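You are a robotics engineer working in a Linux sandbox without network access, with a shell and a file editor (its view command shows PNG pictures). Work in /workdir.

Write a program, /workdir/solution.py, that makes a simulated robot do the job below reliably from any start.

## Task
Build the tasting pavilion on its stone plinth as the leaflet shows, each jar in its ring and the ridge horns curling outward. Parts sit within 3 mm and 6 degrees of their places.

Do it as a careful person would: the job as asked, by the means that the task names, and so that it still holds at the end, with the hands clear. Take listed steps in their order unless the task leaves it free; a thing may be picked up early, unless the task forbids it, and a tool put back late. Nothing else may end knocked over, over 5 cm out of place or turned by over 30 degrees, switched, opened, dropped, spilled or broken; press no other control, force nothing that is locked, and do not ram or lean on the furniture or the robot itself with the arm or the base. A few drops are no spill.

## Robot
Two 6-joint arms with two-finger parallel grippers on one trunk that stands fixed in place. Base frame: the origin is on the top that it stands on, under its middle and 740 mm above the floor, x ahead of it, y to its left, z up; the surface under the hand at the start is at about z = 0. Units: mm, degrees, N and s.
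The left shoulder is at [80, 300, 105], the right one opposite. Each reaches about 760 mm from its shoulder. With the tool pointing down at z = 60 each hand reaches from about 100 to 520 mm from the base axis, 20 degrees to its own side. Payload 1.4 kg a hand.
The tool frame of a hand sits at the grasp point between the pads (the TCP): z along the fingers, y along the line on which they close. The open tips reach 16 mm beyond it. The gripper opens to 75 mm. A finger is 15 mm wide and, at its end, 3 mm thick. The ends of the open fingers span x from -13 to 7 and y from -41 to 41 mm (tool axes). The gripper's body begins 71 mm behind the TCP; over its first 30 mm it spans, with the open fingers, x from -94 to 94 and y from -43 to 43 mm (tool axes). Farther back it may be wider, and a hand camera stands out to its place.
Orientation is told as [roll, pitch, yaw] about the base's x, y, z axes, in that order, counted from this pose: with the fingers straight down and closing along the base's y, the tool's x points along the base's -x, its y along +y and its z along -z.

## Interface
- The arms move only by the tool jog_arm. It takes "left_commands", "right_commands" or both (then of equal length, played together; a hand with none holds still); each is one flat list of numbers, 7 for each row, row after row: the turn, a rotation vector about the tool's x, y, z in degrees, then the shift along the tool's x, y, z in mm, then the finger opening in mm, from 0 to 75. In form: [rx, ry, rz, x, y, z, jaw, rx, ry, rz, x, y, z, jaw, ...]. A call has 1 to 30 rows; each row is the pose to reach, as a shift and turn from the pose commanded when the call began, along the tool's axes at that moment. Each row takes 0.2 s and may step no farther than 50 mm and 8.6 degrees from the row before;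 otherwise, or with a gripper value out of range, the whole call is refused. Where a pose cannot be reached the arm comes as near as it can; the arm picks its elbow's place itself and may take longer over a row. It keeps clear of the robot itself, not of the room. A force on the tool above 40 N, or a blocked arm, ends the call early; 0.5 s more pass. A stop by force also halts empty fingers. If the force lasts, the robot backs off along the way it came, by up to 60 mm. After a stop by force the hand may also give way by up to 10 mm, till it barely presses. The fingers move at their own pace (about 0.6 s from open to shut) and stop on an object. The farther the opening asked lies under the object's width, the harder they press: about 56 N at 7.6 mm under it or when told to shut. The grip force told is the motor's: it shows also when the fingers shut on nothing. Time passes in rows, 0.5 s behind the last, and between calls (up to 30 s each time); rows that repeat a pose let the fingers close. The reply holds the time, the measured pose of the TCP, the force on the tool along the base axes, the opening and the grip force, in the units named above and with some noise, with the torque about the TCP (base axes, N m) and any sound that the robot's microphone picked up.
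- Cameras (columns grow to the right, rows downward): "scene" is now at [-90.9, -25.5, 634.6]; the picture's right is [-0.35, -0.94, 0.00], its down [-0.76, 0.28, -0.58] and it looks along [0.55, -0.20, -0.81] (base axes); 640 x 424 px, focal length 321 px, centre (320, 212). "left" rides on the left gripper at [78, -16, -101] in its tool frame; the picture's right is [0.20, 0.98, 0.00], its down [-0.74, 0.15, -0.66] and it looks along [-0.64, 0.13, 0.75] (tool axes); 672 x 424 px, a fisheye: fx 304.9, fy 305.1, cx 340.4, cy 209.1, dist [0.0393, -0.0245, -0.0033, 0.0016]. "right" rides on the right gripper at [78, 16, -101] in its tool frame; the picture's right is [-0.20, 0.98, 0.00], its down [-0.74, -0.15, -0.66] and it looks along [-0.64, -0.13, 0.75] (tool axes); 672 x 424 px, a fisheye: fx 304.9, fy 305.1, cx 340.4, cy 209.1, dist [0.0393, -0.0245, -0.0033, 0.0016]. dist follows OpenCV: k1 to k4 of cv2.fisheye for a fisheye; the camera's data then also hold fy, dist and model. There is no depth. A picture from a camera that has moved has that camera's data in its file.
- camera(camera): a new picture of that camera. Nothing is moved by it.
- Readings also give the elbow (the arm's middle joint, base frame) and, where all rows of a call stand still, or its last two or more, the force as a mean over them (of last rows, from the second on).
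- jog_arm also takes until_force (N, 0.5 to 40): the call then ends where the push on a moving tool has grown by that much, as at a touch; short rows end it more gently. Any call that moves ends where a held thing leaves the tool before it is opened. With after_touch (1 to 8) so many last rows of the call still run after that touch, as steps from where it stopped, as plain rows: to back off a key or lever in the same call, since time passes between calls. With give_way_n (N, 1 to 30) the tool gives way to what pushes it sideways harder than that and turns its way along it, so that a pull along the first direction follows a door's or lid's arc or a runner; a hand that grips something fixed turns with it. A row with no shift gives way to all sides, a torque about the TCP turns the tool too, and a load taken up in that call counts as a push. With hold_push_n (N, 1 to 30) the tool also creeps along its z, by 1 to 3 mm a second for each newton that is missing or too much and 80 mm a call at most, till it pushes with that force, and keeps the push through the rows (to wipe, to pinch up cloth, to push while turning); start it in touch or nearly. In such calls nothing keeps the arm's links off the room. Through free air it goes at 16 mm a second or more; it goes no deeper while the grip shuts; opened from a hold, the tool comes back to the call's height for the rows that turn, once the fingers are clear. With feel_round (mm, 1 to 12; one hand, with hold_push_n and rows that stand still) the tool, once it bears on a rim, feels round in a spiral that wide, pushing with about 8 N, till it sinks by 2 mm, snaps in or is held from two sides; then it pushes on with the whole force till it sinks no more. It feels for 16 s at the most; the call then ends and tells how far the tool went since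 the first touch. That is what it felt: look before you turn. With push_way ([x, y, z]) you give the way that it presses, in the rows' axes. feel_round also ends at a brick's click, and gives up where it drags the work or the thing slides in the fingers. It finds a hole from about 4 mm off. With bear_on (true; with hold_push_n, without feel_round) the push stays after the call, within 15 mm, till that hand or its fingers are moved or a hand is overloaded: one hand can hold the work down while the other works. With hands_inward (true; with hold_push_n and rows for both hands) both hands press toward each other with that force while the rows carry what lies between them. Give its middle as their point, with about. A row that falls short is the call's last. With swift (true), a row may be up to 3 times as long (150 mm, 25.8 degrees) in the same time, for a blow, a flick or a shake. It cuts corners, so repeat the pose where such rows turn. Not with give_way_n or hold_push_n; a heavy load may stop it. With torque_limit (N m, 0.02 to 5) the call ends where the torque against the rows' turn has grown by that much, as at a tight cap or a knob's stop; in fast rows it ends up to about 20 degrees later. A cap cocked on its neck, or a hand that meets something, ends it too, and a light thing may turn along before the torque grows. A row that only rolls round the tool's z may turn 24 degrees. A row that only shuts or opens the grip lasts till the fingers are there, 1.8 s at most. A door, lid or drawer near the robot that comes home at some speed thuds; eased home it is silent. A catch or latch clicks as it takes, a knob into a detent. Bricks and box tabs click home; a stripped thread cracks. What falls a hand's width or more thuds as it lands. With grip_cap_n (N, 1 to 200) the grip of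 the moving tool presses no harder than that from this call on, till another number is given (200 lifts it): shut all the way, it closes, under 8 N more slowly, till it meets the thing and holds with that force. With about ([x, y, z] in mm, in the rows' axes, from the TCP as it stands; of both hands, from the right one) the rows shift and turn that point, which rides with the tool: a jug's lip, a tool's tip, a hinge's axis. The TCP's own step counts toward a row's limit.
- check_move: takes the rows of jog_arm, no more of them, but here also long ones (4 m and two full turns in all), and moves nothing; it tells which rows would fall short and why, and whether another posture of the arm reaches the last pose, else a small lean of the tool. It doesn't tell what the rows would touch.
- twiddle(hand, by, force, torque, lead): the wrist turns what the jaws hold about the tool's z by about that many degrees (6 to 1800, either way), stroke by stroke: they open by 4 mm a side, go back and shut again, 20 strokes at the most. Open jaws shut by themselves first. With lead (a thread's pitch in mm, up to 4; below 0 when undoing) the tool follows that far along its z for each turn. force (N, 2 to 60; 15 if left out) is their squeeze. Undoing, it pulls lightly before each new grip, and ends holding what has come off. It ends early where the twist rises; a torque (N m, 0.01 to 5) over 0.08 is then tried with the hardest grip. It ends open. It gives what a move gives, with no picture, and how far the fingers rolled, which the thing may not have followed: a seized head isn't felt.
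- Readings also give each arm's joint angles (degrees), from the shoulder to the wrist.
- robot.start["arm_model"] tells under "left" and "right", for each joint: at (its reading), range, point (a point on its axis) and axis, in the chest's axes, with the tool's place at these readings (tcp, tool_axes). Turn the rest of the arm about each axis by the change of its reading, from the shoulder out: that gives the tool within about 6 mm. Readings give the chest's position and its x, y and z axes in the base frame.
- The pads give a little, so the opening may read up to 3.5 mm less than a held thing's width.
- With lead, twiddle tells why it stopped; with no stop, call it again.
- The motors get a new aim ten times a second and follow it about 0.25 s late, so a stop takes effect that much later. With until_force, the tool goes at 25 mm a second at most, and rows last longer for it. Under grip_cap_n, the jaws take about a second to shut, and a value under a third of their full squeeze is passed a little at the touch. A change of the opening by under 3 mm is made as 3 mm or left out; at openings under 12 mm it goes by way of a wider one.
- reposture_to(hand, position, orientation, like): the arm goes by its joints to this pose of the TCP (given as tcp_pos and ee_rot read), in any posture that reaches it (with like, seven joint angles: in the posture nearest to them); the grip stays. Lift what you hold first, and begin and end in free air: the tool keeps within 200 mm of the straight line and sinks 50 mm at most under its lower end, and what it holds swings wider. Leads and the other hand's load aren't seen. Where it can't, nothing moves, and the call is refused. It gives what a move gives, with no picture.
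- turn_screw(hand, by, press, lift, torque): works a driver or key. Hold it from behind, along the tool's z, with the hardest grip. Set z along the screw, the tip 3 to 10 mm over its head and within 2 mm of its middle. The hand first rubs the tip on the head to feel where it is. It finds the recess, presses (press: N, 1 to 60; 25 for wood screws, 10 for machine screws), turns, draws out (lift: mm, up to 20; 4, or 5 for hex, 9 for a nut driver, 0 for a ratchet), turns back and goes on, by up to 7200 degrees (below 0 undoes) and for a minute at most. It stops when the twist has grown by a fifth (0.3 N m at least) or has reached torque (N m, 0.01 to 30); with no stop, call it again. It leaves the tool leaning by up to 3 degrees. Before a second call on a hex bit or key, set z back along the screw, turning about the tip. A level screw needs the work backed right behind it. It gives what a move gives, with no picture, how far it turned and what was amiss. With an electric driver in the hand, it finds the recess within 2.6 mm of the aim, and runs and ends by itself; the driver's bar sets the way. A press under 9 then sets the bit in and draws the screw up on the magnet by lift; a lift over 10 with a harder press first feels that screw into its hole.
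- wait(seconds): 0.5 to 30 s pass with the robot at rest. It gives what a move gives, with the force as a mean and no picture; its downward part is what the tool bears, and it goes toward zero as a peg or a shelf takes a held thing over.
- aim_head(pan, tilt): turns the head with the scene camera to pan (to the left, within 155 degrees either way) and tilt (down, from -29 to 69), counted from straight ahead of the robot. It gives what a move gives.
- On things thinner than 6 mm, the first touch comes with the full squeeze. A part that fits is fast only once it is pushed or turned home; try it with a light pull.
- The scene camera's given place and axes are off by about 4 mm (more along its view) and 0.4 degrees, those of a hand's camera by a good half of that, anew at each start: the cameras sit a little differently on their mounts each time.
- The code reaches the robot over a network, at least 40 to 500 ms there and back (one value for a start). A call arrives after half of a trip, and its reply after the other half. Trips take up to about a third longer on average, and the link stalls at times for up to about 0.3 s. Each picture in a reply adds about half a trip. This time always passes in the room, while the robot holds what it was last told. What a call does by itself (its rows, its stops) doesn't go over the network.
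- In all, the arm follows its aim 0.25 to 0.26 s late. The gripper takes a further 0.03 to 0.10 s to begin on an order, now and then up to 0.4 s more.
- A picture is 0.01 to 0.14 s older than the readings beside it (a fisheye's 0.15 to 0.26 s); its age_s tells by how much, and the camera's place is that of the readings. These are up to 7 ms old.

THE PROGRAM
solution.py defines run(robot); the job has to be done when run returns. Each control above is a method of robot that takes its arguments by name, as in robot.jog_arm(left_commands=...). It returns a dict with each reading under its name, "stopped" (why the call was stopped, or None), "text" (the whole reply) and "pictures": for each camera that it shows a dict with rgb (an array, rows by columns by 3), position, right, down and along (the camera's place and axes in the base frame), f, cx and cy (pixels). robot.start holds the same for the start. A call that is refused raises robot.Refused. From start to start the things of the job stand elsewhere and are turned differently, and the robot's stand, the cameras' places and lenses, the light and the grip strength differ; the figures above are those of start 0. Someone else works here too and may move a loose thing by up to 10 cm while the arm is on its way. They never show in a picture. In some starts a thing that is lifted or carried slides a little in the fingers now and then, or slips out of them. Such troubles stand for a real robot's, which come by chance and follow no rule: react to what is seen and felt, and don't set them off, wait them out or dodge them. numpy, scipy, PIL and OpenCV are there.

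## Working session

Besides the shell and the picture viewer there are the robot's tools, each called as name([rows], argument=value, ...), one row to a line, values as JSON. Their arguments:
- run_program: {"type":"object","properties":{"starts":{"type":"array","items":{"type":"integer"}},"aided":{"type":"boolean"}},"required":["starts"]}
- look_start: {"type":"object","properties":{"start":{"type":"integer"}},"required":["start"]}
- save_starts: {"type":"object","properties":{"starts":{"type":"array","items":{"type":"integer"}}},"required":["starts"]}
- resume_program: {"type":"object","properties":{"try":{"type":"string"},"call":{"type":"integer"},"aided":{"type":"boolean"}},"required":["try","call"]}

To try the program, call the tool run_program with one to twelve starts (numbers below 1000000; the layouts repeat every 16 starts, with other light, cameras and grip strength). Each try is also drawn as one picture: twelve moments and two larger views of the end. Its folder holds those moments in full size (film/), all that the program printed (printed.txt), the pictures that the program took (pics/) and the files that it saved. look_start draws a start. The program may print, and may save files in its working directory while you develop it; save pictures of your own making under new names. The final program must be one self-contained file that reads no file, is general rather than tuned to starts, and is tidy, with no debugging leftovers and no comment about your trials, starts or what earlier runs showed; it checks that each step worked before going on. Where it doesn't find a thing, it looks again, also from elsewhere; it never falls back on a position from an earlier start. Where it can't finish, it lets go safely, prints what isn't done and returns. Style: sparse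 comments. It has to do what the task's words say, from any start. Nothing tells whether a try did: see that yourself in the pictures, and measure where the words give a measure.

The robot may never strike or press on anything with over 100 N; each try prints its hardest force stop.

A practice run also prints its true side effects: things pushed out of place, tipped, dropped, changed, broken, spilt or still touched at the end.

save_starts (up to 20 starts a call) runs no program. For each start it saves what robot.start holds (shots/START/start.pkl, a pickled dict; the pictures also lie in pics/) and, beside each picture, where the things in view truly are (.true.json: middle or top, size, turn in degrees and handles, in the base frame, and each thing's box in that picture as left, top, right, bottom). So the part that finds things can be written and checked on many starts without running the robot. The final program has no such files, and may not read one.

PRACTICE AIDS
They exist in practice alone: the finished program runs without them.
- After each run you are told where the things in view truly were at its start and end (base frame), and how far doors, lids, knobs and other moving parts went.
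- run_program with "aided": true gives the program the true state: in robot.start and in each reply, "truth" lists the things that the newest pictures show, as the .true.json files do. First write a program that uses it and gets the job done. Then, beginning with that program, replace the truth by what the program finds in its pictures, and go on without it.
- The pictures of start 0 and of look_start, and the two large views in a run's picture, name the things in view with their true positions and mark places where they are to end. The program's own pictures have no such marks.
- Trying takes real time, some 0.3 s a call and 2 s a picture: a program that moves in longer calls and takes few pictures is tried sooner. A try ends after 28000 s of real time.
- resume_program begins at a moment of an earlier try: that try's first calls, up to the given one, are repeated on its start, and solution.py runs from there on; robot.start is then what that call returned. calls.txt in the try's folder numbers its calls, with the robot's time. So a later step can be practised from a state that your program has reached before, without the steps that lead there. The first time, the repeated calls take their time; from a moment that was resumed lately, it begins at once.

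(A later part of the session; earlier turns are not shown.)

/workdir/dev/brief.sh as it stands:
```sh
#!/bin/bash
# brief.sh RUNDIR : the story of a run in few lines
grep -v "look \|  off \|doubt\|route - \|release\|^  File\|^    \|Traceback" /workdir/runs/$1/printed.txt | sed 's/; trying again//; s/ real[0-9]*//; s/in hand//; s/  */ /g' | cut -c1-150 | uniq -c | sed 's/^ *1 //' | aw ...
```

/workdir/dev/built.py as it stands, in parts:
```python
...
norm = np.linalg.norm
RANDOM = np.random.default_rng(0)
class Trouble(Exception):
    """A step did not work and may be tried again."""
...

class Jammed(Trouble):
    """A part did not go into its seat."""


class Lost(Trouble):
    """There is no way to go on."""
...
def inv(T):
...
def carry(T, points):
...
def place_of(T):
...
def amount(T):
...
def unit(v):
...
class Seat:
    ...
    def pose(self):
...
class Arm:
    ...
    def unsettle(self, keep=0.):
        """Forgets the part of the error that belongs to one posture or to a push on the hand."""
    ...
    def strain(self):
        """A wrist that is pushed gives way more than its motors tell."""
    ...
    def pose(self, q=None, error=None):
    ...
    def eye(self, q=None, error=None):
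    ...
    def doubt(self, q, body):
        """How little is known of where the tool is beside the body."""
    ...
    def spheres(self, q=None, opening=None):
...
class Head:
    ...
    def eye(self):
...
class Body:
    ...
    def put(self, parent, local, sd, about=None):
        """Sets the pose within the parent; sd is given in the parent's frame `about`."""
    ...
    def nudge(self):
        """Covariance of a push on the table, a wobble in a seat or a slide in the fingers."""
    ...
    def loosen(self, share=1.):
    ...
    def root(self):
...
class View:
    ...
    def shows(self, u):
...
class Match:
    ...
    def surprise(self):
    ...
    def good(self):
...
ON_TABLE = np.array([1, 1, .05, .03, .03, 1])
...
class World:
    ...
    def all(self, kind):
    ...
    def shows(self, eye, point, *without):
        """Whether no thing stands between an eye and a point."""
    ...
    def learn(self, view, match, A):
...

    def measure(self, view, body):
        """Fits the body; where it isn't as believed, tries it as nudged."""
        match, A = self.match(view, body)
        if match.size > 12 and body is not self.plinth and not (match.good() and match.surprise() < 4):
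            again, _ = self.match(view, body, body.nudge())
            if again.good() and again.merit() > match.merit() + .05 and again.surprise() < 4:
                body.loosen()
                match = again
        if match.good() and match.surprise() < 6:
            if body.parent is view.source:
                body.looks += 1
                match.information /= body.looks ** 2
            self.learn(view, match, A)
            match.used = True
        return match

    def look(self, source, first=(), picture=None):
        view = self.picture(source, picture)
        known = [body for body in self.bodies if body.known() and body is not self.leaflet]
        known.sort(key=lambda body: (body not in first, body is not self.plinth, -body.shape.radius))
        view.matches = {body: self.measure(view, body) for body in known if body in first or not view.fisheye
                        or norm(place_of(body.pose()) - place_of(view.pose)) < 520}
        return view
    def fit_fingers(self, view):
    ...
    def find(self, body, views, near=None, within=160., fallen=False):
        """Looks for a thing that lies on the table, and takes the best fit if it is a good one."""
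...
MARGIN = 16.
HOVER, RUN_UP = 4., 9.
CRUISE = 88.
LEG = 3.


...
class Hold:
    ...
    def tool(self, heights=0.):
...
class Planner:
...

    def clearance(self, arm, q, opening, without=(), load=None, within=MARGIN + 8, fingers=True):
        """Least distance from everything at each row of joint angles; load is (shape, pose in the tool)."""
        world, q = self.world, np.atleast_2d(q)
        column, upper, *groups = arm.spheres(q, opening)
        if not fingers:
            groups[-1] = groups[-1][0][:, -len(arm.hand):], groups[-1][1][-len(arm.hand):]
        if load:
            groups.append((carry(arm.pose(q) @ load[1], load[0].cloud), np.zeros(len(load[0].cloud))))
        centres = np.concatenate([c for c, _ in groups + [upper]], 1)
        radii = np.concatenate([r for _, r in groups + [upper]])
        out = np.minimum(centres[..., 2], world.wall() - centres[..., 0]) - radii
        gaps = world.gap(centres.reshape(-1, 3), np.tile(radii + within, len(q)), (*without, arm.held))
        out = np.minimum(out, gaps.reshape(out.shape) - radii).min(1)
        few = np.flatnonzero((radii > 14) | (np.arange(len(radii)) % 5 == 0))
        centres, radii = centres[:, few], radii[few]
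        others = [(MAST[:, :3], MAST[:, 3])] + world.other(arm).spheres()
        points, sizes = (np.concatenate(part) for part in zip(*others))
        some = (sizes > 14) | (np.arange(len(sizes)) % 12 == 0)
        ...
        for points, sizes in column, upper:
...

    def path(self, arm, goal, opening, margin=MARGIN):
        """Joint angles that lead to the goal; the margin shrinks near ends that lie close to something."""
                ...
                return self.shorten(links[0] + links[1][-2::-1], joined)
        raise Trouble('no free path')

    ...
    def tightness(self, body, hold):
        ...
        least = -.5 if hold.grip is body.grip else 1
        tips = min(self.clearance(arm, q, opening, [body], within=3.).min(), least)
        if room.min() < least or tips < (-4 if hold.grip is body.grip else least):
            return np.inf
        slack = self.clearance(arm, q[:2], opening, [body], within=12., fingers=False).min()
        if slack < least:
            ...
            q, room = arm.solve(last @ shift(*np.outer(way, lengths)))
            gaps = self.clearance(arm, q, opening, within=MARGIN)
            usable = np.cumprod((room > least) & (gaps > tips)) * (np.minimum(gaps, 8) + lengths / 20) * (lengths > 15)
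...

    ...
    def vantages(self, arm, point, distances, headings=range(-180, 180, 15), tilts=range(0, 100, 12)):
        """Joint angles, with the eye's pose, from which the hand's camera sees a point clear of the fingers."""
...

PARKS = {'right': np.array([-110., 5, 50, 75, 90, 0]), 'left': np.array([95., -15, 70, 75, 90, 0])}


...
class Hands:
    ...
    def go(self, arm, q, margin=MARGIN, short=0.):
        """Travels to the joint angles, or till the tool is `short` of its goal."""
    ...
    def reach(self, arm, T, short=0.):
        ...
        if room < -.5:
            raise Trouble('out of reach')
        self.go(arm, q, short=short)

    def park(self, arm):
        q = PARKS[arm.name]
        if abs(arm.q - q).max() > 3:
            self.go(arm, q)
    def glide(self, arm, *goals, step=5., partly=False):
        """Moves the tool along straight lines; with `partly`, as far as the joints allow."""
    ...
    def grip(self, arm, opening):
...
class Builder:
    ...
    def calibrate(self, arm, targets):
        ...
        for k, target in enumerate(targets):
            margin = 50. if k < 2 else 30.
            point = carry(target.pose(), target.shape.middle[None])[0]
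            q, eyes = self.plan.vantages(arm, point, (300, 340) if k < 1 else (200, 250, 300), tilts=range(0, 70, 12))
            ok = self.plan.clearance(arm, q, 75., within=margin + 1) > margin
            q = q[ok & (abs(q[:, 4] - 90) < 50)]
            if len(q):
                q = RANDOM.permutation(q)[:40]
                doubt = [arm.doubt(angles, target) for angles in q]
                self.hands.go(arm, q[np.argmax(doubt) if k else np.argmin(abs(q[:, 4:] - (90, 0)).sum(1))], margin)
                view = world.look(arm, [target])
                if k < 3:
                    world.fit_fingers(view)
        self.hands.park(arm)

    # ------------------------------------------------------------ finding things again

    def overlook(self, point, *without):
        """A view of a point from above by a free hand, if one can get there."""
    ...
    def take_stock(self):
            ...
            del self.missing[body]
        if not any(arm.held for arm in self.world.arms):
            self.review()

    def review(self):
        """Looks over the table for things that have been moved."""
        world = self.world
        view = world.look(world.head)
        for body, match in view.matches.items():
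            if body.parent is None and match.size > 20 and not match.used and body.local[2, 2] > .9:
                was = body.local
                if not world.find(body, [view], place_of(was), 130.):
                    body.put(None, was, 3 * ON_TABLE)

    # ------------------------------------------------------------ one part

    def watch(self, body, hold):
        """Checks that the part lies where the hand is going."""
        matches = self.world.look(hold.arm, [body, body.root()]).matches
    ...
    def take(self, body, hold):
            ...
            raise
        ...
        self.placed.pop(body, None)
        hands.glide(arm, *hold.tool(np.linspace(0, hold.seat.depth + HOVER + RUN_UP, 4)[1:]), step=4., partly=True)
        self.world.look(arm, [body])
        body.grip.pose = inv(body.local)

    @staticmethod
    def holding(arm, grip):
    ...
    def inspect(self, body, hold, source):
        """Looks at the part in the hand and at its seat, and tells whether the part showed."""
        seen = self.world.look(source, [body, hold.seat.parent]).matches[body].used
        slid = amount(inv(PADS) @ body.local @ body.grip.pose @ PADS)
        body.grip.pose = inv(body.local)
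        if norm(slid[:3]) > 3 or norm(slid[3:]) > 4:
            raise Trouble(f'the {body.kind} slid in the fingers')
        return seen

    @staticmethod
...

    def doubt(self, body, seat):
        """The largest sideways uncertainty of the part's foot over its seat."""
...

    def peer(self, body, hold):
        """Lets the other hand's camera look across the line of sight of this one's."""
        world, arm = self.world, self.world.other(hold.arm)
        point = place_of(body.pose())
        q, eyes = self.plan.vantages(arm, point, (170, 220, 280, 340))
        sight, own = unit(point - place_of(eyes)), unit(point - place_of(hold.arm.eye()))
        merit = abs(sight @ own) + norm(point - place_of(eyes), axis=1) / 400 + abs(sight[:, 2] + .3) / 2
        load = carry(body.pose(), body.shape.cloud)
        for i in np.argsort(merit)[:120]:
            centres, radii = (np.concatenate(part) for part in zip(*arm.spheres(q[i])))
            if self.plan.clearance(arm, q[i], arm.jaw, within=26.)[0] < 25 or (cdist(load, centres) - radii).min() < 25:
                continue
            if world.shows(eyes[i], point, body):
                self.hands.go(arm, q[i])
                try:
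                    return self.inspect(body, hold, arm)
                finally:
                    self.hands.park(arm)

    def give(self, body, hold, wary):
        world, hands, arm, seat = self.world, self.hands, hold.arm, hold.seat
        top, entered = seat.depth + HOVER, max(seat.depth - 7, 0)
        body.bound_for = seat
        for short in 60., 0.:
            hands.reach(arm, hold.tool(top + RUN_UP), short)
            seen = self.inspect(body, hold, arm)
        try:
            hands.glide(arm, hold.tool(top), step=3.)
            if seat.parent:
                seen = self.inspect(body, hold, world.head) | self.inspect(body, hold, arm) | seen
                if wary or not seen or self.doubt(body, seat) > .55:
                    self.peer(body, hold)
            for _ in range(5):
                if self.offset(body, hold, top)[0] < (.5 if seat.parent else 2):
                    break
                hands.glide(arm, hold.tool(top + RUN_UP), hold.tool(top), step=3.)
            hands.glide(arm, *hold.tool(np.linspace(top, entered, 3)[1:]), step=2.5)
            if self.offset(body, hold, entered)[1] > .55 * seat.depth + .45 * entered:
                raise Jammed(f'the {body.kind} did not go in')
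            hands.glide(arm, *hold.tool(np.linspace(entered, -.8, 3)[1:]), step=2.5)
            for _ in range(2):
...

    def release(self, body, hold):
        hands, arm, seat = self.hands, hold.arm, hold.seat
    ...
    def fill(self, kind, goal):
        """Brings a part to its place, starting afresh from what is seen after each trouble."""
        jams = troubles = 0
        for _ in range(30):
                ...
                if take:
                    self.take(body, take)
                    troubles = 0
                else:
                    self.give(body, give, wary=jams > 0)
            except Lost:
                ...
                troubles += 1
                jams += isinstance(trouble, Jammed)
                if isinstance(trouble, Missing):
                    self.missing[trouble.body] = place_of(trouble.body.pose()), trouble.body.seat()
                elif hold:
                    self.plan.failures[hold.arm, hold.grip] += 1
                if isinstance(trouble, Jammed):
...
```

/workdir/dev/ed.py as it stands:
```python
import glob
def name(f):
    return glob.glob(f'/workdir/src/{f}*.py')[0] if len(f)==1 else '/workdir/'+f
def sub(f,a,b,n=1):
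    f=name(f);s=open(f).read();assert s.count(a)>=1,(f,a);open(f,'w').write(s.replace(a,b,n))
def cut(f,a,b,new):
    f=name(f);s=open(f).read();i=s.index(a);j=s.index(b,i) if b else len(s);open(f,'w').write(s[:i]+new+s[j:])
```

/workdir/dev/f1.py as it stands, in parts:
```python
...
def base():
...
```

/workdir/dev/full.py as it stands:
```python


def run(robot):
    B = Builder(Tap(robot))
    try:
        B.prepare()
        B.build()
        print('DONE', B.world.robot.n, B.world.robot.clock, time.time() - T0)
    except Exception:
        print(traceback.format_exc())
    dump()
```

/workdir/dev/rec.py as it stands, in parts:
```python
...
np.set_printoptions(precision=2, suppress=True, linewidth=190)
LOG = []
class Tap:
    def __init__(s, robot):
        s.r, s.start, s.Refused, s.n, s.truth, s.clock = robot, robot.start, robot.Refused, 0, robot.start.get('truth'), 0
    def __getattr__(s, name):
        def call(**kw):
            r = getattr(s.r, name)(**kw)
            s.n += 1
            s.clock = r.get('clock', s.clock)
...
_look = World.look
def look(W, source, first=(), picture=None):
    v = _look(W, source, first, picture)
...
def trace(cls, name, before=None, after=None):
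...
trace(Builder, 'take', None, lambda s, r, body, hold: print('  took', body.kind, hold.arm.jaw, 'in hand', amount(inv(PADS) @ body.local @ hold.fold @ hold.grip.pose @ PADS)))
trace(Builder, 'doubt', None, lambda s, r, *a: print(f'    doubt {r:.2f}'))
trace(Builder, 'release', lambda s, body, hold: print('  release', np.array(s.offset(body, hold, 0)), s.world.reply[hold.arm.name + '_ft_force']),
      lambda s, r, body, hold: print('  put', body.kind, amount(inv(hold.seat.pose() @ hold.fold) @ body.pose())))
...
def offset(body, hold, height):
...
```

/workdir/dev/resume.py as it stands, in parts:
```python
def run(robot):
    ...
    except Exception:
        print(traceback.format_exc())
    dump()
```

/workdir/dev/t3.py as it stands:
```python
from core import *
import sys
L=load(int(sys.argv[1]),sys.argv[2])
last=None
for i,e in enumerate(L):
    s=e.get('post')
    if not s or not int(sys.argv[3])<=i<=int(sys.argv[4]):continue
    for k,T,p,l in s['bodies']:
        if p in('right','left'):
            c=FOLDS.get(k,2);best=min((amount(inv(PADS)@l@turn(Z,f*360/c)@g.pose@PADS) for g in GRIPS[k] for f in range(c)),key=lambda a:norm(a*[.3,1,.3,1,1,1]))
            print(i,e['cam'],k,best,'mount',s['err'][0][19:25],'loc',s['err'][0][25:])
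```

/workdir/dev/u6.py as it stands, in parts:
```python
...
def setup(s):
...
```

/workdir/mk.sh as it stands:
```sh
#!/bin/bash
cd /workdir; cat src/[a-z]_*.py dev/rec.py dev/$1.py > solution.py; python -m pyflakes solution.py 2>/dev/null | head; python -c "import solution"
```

View /workdir/v/a.png

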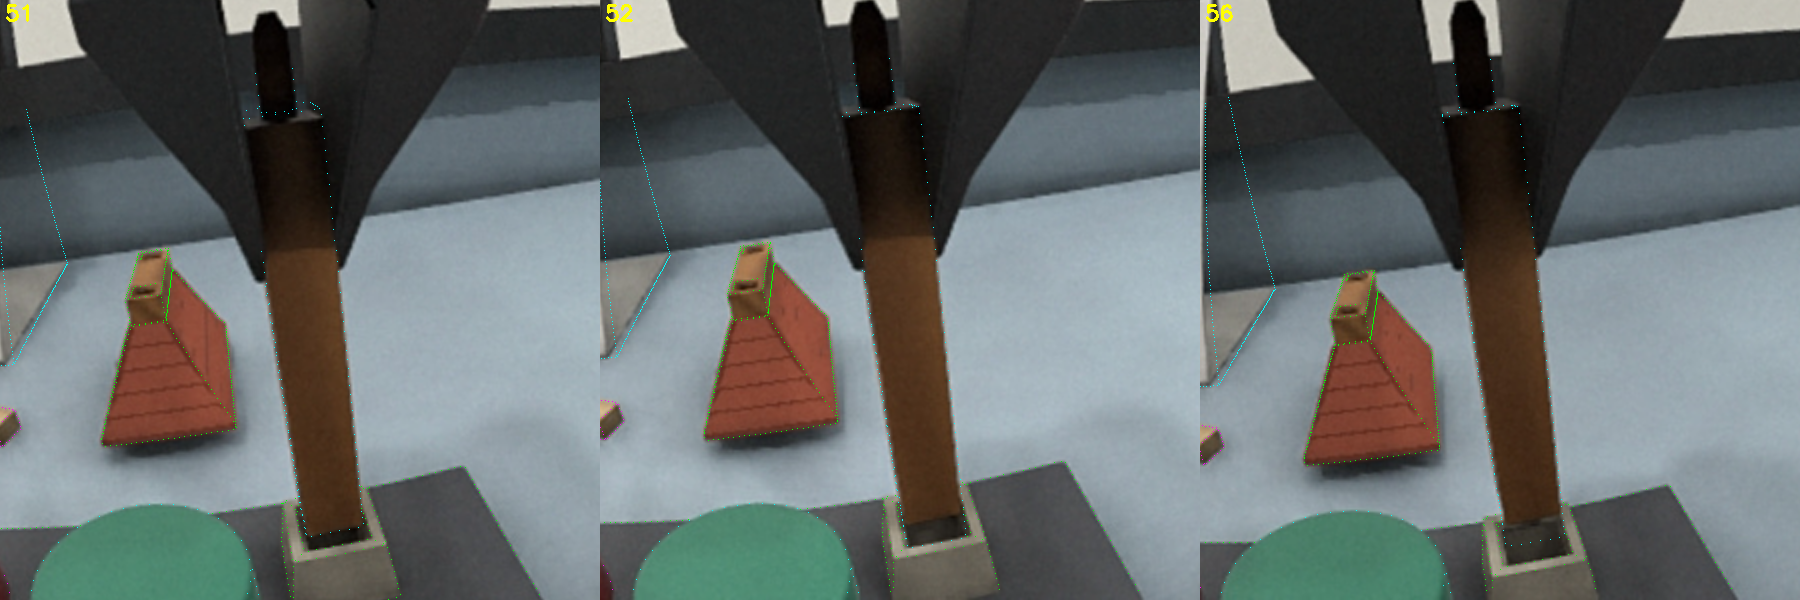

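```bash
cd /workdir/dev; python t3.py 15 15 47 58 | cut -c1-125; python z.py 15 15 post 80 57 50 && python -c "
import cv2,numpy as np;a=cv2.imread('../v/a.png');cv2.imwrite('../v/a.png',(255*(a/255.)**.75).astype(np.uint8))"
```

```text
47 right post [0.39 0.1  1.16 0.34 0.18 0.35] mount [-1.53 -0.24 -5.26  0.19  0.09 -0.13] loc [ 0.69 -0.41 -0.33  0.19 -0.02 
48 right post [0.47 0.01 1.28 0.68 0.27 0.9 ] mount [-1.56 -0.21 -5.29  0.2   0.1  -0.14] loc [ 0.22  0.29 -0.3  -0.14  0.   
49 right post [0.7  0.06 0.99 0.98 0.08 1.29] mount [-1.58 -0.23 -5.25  0.2   0.11 -0.14] loc [-0.25 -0.01 -0.09 -0.03  0.01 
50 scene post [0.61 0.06 1.12 0.96 0.16 1.31] mount [-1.58 -0.22 -5.27  0.2   0.11 -0.14] loc [-0.24  0.06 -0.05 -0.02  0.01 
51 right post [ 0.82  0.09  0.92  1.13 -0.12  1.5 ] mount [-1.58 -0.23 -5.24  0.2   0.11 -0.14] loc [-0.17  0.22 -0.14 -0.03 
52 right post [3.21 0.14 2.92 1.02 4.33 1.85] mount [-1.59 -0.22 -5.25  0.2   0.11 -0.15] loc [-0.09  0.56 -0.16 -0.06  0.03 
53 right post [3.05 0.12 3.1  1.04 4.49 1.98] mount [-1.6  -0.22 -5.26  0.2   0.11 -0.15] loc [-0.1   0.57 -0.16 -0.06  0.03 
54 right post [3.05 0.12 2.98 1.09 4.13 2.04] mount [-1.6  -0.21 -5.28  0.2   0.12 -0.15] loc [-0.07  0.44 -0.06 -0.06  0.05 
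55 scene post [2.5  0.07 3.58 1.08 4.51 2.14] mount [-1.61 -0.21 -5.29  0.2   0.12 -0.15] loc [-0.1   0.56  0.01 -0.06  0.04 
56 right post [2.4  0.04 3.68 1.15 4.58 2.27] mount [-1.61 -0.21 -5.29  0.2   0.12 -0.15] loc [-0.05  0.36  0.04 -0.01  0.07 
57 left post [ 1.76 -0.08  4.43  1.27  4.85  2.44] mount [-1.61 -0.2  -5.31  0.2   0.12 -0.15] loc [-0.06  0.34  0.13 -0.02  
58 right post [ 1.82 -0.04  2.57  1.38  0.09  2.27] mount [-1.61 -0.2  -5.31  0.2   0.12 -0.15] loc [-0.12  0.14  0.05 -0.03 
```

View /workdir/v/a.png

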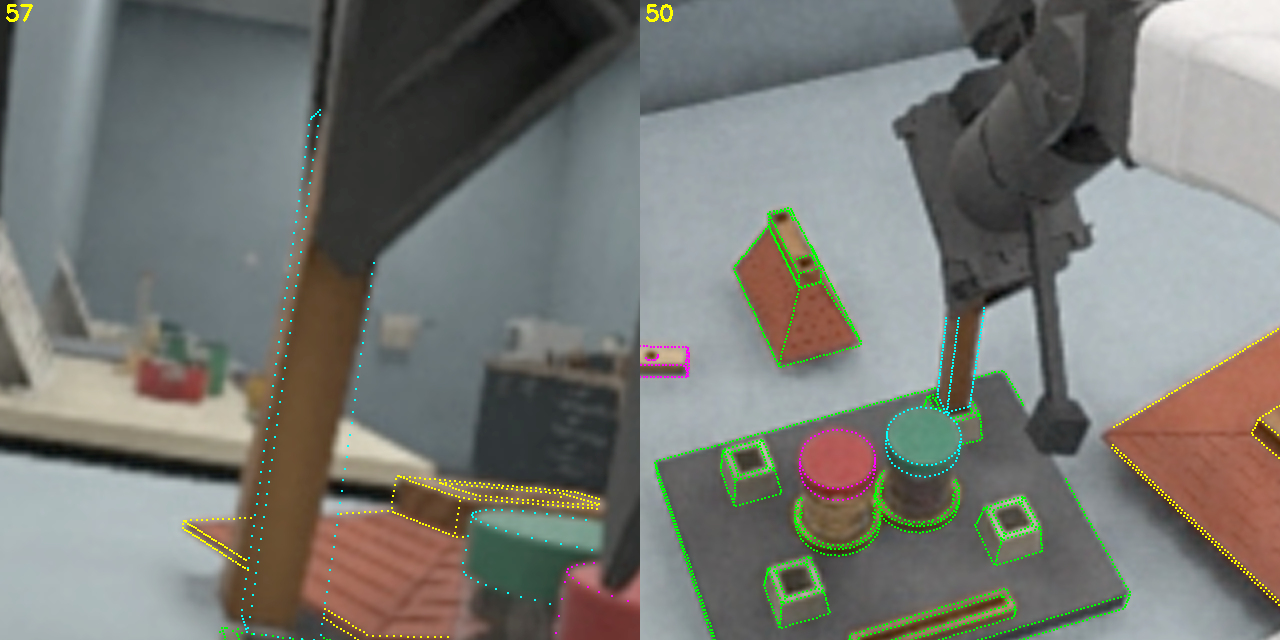

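```bash
cd /workdir && for s in 1 2 4 15; do grep "^==" runs/015_start$s/printed.txt | awk '{printf "%s/%s ", $(NF-2), $NF} END{print ""}'; done; ls runs | grep 015; ls -la --time-style=full-iso runs/015_start*/printed.txt | cut -c30-; for s in 2 4; do dev/brief.sh 015_start$s | sed 's/route[^|]*|//g; s/\[[^]]*\]//g' | cut -c1-260 | head -11; done
```

```text
n39/real111 n74/real822 n109/real904 n243/real1288 n353/real1559 n388/real1630 n420/real1696 n450/real1756 n483/real1824 n515/real1888 
n46/real755 n85/real845 n116/real906 n147/real972 n178/real1041 n208/real1104 n237/real1164 n272/real1239 n304/real1309 n332/real1369 
n41/real114 n78/real836 n110/real905 n241/real1282 n271/real1349 n301/real1419 n332/real1491 n359/real1549 n490/real1877 
n43/real117 n73/real805 n108/real891 
015_start1
015_start11
015_start12
015_start14
015_start15
015_start2
015_start3
015_start4
015_start5
015_start6
015_start8
015_start9
1 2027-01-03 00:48:13.047556862 +0000 runs/015_start1/printed.txt
6 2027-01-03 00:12:48.975467272 +0000 runs/015_start11/printed.txt
3 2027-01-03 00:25:16.783498813 +0000 runs/015_start12/printed.txt
6 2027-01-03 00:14:38.007471871 +0000 runs/015_start14/printed.txt
9 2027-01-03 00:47:03.195553916 +0000 runs/015_start15/printed.txt
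4 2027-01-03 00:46:11.299551727 +0000 runs/015_start2/printed.txt
6 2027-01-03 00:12:53.347467457 +0000 runs/015_start3/printed.txt
7 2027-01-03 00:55:45.763575957 +0000 runs/015_start4/printed.txt
0 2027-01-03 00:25:16.799498814 +0000 runs/015_start5/printed.txt
4 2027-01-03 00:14:36.267471798 +0000 runs/015_start6/printed.txt
2 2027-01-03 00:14:38.763471903 +0000 runs/015_start8/printed.txt
5 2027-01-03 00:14:38.639471898 +0000 runs/015_start9/printed.txt

== red jar n46 t130 |  took red jar 42.6  | put |
== green jar n85 t217 |  took green jar 43.1  | put |
== post n116 t274 |  took post 15.1  | put |
== post n147 t334 |  took post 15.1  | put |
== post n178 t393 |  took post 15.1  | put |
== post n208 t454 |  took post 15.1  | put |
== long beam n237 t508 |  took long beam 16.8  | put |
== long beam n272 t579 |  took long beam 16.8  | put |
== short beam n304 t644 |  took short beam 17.1  | put |
== short beam n332 t696 |  took short beam 16.8  | put |  took short beam 17.1  | put |  took short beam 16.8  | put |  took short beam 17.1  | put |  took short beam 17.1  | put |  took short beam 16.8  | put |  took short beam 17.1  | put |  took short beam 

== red jar n41 t124 |  took red jar 43.0  | put |
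== green jar n78 t214 |  took green jar 43.0  | put |
== post n110 t284 |  took post 15.0  |      3 the post did not go in |the post slid in the fingers | put |  took post 15.0  | put |
== post n241 t612 |  took post 15.0  | put |
== post n271 t675 |  took post 15.0  | put |
== post n301 t738 |  took post 15.0  | put |
== long beam n332 t808 |  took long beam 16.8  | put |
== long beam n359 t862 | no free path |  took long beam 16.8  | put |  took long beam 16.8  | put |  took long beam 17.1  | put |  took long beam 17.1  |      2 the long beam did not go in | put |
== short beam n490 t1159 |  took short beam 16.8  | put |  took short beam 16.8  | put |  took short beam 16.8  | put |  took short beam 16.8  | put |  took short beam 16.8  | put |  took short beam 16.8  | put |  took short beam 16.8  | put |  took short beam
```

```bash
cd /workdir && for s in 5 6 8 14; do echo "-- $s"; tail -3 runs/015_start$s/printed.txt | cut -c1-200; done; python - <<'E'
import sys;sys.path.insert(0,'dev')
from ed import *
# the other arm is taken as parked when holds are judged
sub('f',"within=MARGIN + 8, fingers=True):","within=MARGIN + 8, fingers=True, alone=False):")
sub('f','''        """Least distance from everything at each row of joint angles; load is (shape, pose in the tool)."""
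        world, q = self.world, np.atleast_2d(q)
''','''        """Least distance from everything at each row of joint angles; load is (shape, pose in the tool).

        With `alone`, the other arm counts as parked.
        """
        world, q, other = self.world, np.atleast_2d(q), self.world.other(arm)
        if not len(q):
            return np.zeros(0)
''')
sub('f',"+ world.other(arm).spheres()","+ other.spheres(PARKS[other.name] if alone else None)")
sub('f',"[body], within=3.).min(), least)","[body], within=3., alone=True).min(), least)")
sub('f',"within=12., fingers=False)","within=12., fingers=False, alone=True)")
sub('f',"gaps = self.clearance(arm, q, opening, within=MARGIN)","gaps = self.clearance(arm, q, opening, within=MARGIN, alone=True)")
P="PARKS = {'right': np.array([-110., 5, 50, 75, 90, 0]), 'left': np.array([95., -15, 70, 75, 90, 0])}\n"
sub('g',"\n"+P+"\n","")
sub('f',"LEG = 3.\n","LEG = 3.\n"+P)
# measuring
cut('e',"    def measure(","    def look(",'''    def measure(self, view, body):
        """Fits the body, and tries it as nudged where it isn't as believed or where a second eye sees it held."""
        across = view.fisheye and isinstance(body.parent, Arm) and body.parent is not view.source
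        if across:
            body.loosen(.03)
        match, A = self.match(view, body)
        if match.size > 12 and (across or not match.good() or match.surprise() > 4):
            again, _ = self.match(view, body, body.nudge())
            if again.good() and again.merit() > match.merit() + (.02 if across else .05) and again.surprise() < 4:
                body.loosen()
                match = again
        if match.good() and match.surprise() < 6:
            if body.parent is view.source:
                body.looks += 1
                match.information /= body.looks ** 2
            self.learn(view, match, A)
            match.used = True
        if across:
            body.looks = 2
        return match

''')
sub('g',"""            raise Trouble('out of reach')
        self.go(arm, q, short=short)
""","""            raise Trouble('out of reach')
        if norm(amount(inv(arm.pose()) @ T) * (1, 1, 1, 3, 3, 3)) > 20:
            self.go(arm, q, short=short)
        elif not short:
            self.glide(arm, T, step=4.)
""")
sub('h',"""        hands.glide(arm, *hold.tool(np.linspace(0, hold.seat.depth + HOVER + RUN_UP, 4)[1:]), step=4., partly=True)
        self.world.look(arm, [body])
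        body.grip.pose = inv(body.local)
""","""        self.lift(body, hold)
        self.world.look(arm, [body])
        body.grip.pose = inv(body.local)

    def lift(self, body, hold):
        \"\"\"Draws the part out of the seat from where it is, till the readings show it clear.\"\"\"
        arm, clear = hold.arm, hold.seat.depth + HOVER
        for extra in 0, 6, 12:
            height = self.offset(body, hold, 0)[1]
            if height > clear + 2:
                return
            way = hold.seat.way(hold.lean, np.linspace(height, clear + RUN_UP + extra, 4))
            self.hands.glide(arm, *way[1:] @ inv(way[0]) @ arm.pose(), step=4., partly=True)
        if self.offset(body, hold, 0)[1] < clear - 1:
            raise Lost(f'the {body.kind} does not come free')
""")
sub('h',"""        seen = self.world.look(source, [body, hold.seat.parent]).matches[body].used
""","""        base = hold.seat.parent and hold.seat.parent.root()
        matches = self.world.look(source, [body, hold.seat.parent, base]).matches
        if base and matches[base].size > 100 and not matches[base].used and base in self.review():
            raise Trouble(f'the {base.kind} has moved')
""")
sub('h',"""            raise Trouble(f'the {body.kind} slid in the fingers')
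        return seen
""","""            raise Trouble(f'the {body.kind} slid in the fingers')
        return matches[body].used
""")
cut('h',"    def review(self):","    # ------------------------------------------------------------ one part",'''    def review(self):
        """Looks over the table for things that have been moved, and returns those that it finds anew."""
        world, moved = self.world, []
        view = world.look(world.head)
        for body, match in view.matches.items():
            if body.parent is None and match.size > 20 and not match.used and body.local[2, 2] > .9:
                was = body.local
                if world.find(body, [view], place_of(was), 130.):
                    moved.append(body)
                else:
                    body.put(None, was, 3 * ON_TABLE)
        return moved

''')
cut('h',"    def doubt(self, body, seat):","    def peer(","")
cut('h',"    def peer(self, body, hold):","    def release(",'''    def peer(self, body, hold):
        """Lets the other hand's camera look across the line of sight of this one's."""
        world, arm = self.world, self.world.other(hold.arm)
        point = carry(body.pose(), body.shape.middle[None] * (1, 1, .5))[0]
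        q, eyes = self.plan.vantages(arm, point, (170, 220, 280, 340, 420))
        sight, own = unit(point - place_of(eyes)), unit(point - place_of(hold.arm.eye()))
        merit = abs(sight @ own) + norm(point - place_of(eyes), axis=1) / 400 + abs(sight[:, 2] + .3) / 2
        load, tries = carry(body.pose(), body.shape.cloud), 0
        for i in np.argsort(merit + RANDOM.normal(0, .04, len(q)))[:200]:
            centres, radii = (np.concatenate(part) for part in zip(*arm.spheres(q[i])))
            if self.plan.clearance(arm, q[i], arm.jaw, within=26.)[0] < 25 or (cdist(load, centres) - radii).min() < 25:
                continue
            if world.shows(eyes[i], point, body):
                tries += 1
                with suppress(NoPath):
                    self.hands.go(arm, q[i])
                    try:
                        return self.inspect(body, hold, arm)
                    finally:
                        self.hands.park(arm)
                if tries > 2:
                    return

    def give(self, body, hold):
        world, hands, arm, seat = self.world, self.hands, hold.arm, hold.seat
        top, entered = seat.depth + HOVER, max(seat.depth - 7, 0)
        body.bound_for = seat
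        hands.park(world.other(arm))
        for short in 60., 0.:
            hands.reach(arm, hold.tool(top + RUN_UP), short)
            self.inspect(body, hold, arm)
        try:
            if seat.parent:
                hands.glide(arm, hold.tool(top + 3), step=3.)
                self.inspect(body, hold, world.head)
                self.inspect(body, hold, arm)
                self.peer(body, hold)
            for _ in range(6):
                if self.offset(body, hold, top)[0] < (.5 if seat.parent else 2):
                    break
                hands.glide(arm, hold.tool(top + RUN_UP), hold.tool(top), step=3.)
            hands.glide(arm, *hold.tool(np.linspace(top, entered, 3)[1:]), step=2.5)
            if self.offset(body, hold, entered)[1] > .55 * seat.depth + .45 * entered:
                raise Jammed(f'the {body.kind} did not go in')
            hands.glide(arm, *hold.tool(np.linspace(entered, -.8, 3)[1:]), step=2.5)
            for _ in range(2):
                if self.offset(body, hold, 0)[1] > .4:
                    hands.glide(arm, hold.tool(-1.5), step=2.5)
            if seat.parent:
                arm.strain()
                world.look(arm, [body, seat.parent])
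                if self.offset(body, hold, 0)[1] > max(2.5, .3 * seat.depth):
                    raise Jammed(f'the {body.kind} did not go home')
        except Trouble:
            if self.holding(arm, body.grip):
                self.lift(body, hold)
            arm.unsettle()
            raise
        self.release(body, hold)

''')
sub('a',"class Jammed(Trouble):","class NoPath(Trouble):\n    \"\"\"The arm has no free way to a posture.\"\"\"\n\n\nclass Jammed(Trouble):")
sub('f',"raise Trouble('no free path')","raise NoPath('no free path')")
sub('h',"self.give(body, give, wary=jams > 0)","self.give(body, give)")
sub('h',"jams = troubles = 0","troubles = 0")
sub('h',"                jams += isinstance(trouble, Jammed)\n","")
sub('h',"""        if not any(arm.held for arm in self.world.arms):
            self.review()
""","""        if not any(arm.held for arm in self.world.arms):
            self.review()
""")
sub('h',"""                self.hands.go(arm, q[np.argmax(doubt) if k else np.argmin(abs(q[:, 4:] - (90, 0)).sum(1))], margin)
                view = world.look(arm, [target])
                if k < 3:
                    world.fit_fingers(view)
""","""                with suppress(NoPath):
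                    self.hands.go(arm, q[np.argmax(doubt) if k else np.argmin(abs(q[:, 4:] - (90, 0)).sum(1))], margin)
                    view = world.look(arm, [target])
                    if k < 3:
                        world.fit_fingers(view)
""")
sub('h',"(300, 340) if k < 1 else (200, 250, 300)","(280, 310, 340) if k < 1 else (200, 250, 300)")
sub('dev/rec.py',"trace(Builder, 'doubt', None, lambda s, r, *a: print(f'    doubt {r:.2f}'))\n","")
E
cd dev; cat > v1.py <<'E'
from u6 import *
for s in range(16):
    W=setup(s);P=Planner(W);o=[]
    for arm,ts in zip(W.arms,([W.plinth]*2+[W.rack,W.all('wide roof')[0]],[W.rack,W.plinth,W.plinth])):
      for k,t in enumerate(ts):
        m=50 if k<2 else 30
        q,e=P.vantages(arm,carry(t.pose(),t.shape.middle[None])[0],(280,310,340) if k<1 else (200,250,300),tilts=range(0,70,12))
        o.append(f'{len(q)}/{((P.clearance(arm,q,75.,within=m+1)>m)&(abs(q[:,4]-90)<50)).sum()}')
    print(s,*o,end=' | ')
E
python v1.py
```

```text
-- 5
  route r2:0@[ 551. -460.] r2:0@[ 327. -176.]
    look 18 n44 right red (70,0.77,0.99,1.0)
    look 19 n46 right red (74,0.75,0.98,1.5)
-- 6
    look 22 n55 right red (74,0.74,0.97,1.8)
    look 23 n57 right red (76,0.76,0.95,2.0)
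    look 24 n59 right red (78,0.73,0.94,1.4)
-- 8
    look 19 n44 right red (69,0.75,0.99,1.3)
    look 20 n46 right red (73,0.74,0.97,1.0)
    look 21 n48 right red (75,0.72,0.96,1.0)
-- 14
== red jar n41 t114 real110
    look 17 n42 scene 
  route r2:-0@[ 466. -309.] r2:0@[ 277. -175.]
0 31/13 132/35 165/19 151/61 95/18 50/1 50/8 | 1 32/13 138/38 170/13 152/61 71/0 72/1 72/13 | 2 43/17 146/40 150/13 142/59 67/10 92/4 92/20 | 3 1/0 82/11 163/8 154/60 94/3 57/1 57/4 | 4 32/11 138/33 171/14 156/60 96/11 72/0 72/10 | 5 43/17 146/40 147/5 156/66 18/2 92/10 92/27 | 6 43/15 146/15 152/14 138/58 42/0 92/2 92/18 | 7 31/13 132/36 159/20 156/61 97/18 50/2 50/8 | 8 43/17 146/39 143/7 153/62 58/12 92/7 92/23 | 9 14/4 110/25 154/6 150/60 28/3 96/5 96/19 | 10 64/28 153/51 106/6 140/54 27/3 108/13 108/32 | 11 5/0 92/16 155/9 129/46 55/9 79/5 79/15 | 12 43/16 146/37 160/6 152/57 50/7 92/6 92/20 | 13 31/12 132/35 163/15 155/62 94/18 50/1 50/8 | 14 14/4 110/26 133/7 147/58 33/4 96/6 96/19 | 15 43/18 146/42 108/15 128/46 77/20 92/10 92/25 | 
```

```bash
cd /workdir && python - <<'E'
import sys;sys.path.insert(0,'dev')
from ed import *
cut('h',"            margin = 50. if k < 2 else 30.","    # ------------------------------------------------------------ finding things again",'''            point = carry(target.pose(), target.shape.middle[None])[0]
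            q, _ = self.plan.vantages(arm, point, (200, 250, 300, 340), tilts=range(0, 70, 12))
            q = q[abs(q[:, 4] - 90) < 50]
            gaps = self.plan.clearance(arm, q, 75., within=(70., 52., 32.)[min(k, 2)])
            margin = max(gaps.max(initial=0) - 2, 30)
            q = RANDOM.permutation(q[gaps > margin])[:40]
            if len(q):
                merit = [arm.doubt(angles, target) for angles in q] if k else -abs(q[:, 4:] - (90, 0)).sum(1)
                with suppress(NoPath):
                    self.hands.go(arm, q[np.argmax(merit)], min(margin, 50))
                    view = world.look(arm, [target])
                    if k < 3:
                        world.fit_fingers(view)
        self.hands.park(arm)

''')
E
./mk.sh full; sed -n '/== long beam n359/,/== short/p' runs/015_start4/printed.txt | grep -v "look\|release" | cut -c1-120 | sed 's/  */ /g; s/off h//; s/side //' | tr '\n' '|' | cut -c1-2600
```

```text
== long beam n359 t862 real1549| route l6:6@[217. 249.] l6:7l6@[ 270. -252.]|no free path; trying again| route l24:0@[217. 249.] l24:0@[140. 0.] r39:2@[140. 0.] r39:7l6@[ 270. -252.]| took long beam 16.8 in hand [-0.09 -0.19 -1.03 -1.21 0.41 0.29]| route - l*:0@[140. 0.] r39:2@[140. 0.] r39:7l6@[ 270. -252.]| 16.0: 0.87 up 17.45| 5.0: 0.52 up 5.86| 0.0: 1.29 up 3.20| 0.0: 0.93 up 1.66| 0.0: 0.76 up 1.65| put long beam [ 0.46 -0.34 0. 0. -0. -0.34]| route l24:0@[141. -0.] l24:1@[380. -40.] r39:3@[380. -40.] r39:7l6@[ 270. -252.]| took long beam 16.8 in hand [-0.42 -0.31 -0.71 -2.2 0.62 0.18]| route - l*:1@[340. 0.] r39:3@[340. 0.] r39:7l6@[ 270. -252.]| 16.0: 1.49 up 16.53| 5.0: 0.37 up 5.89| 0.0: 0.46 up 2.89| 0.0: 0.38 up 1.92| 0.0: 0.36 up 1.91| put long beam [ 0.12 -0.59 0. -0. -0. -0.41]| route l6:7@[340. -1.] l6:9l6@[ 270. -251.]|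 took long beam 17.1 in hand [-0.77 0.05 1.15 -0.17 -0.48 -0.2 ]| route - l*:0@[140. -80.] r39:3@[140. -80.] r39:7l6@[ 270. -251.]| 16.0: 2.74 up 16.32| 16.0: 0.78 up 17.47| 5.0: 1.54 up 5.04| 0.0: 1.61 up 0.33| 0.0: 1.61 up 0.33| 0.0: 1.61 up 0.33| put long beam [-0.19 -0.1 0. 0. -0. -0.27]| route l6:6@[140. -80.] l6:9l6@[ 270. -251.]| took long beam 17.1 in hand [-1.28 0.05 -0.27 0.48 -0.32 -0. ]| route - l*:3l6@[ 270. -251.]| doubt 0.48| 28.5: 2.19 up 23.63| 28.5: 2.82 up 24.71| 28.5: 1.14 up 24.60| 28.5: 0.63 up 30.93| 28.5: 0.40 up 29.26| 17.5: 1.19 up 23.71| 0.0: 1.22 up 23.71|the long beam did not go in; trying again| route - l*:5l6@[ 270. -251.]| 28.5: 2.14 up 20.49| 28.5: 1.41 up 30.47| 28.5: 1.19 up 29.58| 28.5: 1.12 up 27.23| 28.5: 0.63 up 29.31| 17.5: 0.53 up 24.70| 0.0: 0.55 up 24.70|the long beam did not go in; trying again| route - l*:7l6@[ 270. -251.]| 28.5: 4.38 up 24.10| 28.5: 2.35 up 26.67| 28.5: 0.42 up 29.21| 17.5: 2.74 up 19.92| 0.0: 1.28 up 5.57| 0.0: 1.62 up 0.02| 0.0: 1.39 up 0.27| 0.0: 1.39 up 0.27| put long beam [-0.83 -0.08 0.07 0.08 -0.69 -0.17]|== short beam n490 t1159 real1877|
```

```bash
cd /workdir && python - <<'E'
import sys;sys.path.insert(0,'dev')
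from ed import *
sub('h',"""        troubles = 0
        for _ in range(30):""","""        troubles, failures = 0, self.plan.failures
        failures.clear()
        for _ in range(30):""")
sub('h',"""                    self.take(body, take)
                    troubles = 0
""","""                    self.take(body, take)
                    failures[take.arm, take.grip] += .5
                    troubles = 0
""")
sub('h',"self.plan.failures[hold.arm, hold.grip] += 1","failures[hold.arm, hold.grip] += 1")
sub('dev/full.py',"print(traceback.format_exc())","open('trace.txt', 'w').write(traceback.format_exc()); print('FAILED', traceback.format_exc().split('\\n')[-2])")
sub('dev/resume.py',"print(traceback.format_exc())","open('trace.txt', 'w').write(traceback.format_exc()); print('FAILED', traceback.format_exc().split('\\n')[-2])")
sub('dev/rec.py',"LOG = []\n","""LOG = []
_print, STORY = print, []
def print(*a):
    line = ' '.join(map(str, a)); STORY.append(line)
    with open('story.txt', 'a') as f: f.write(line + '\\n')
    if line.startswith(('DONE', 'FAILED')): _print(line)
""")
sub('dev/brief.sh',"printed.txt","story.txt")
E
./mk.sh full
```

```text
(no output)
```

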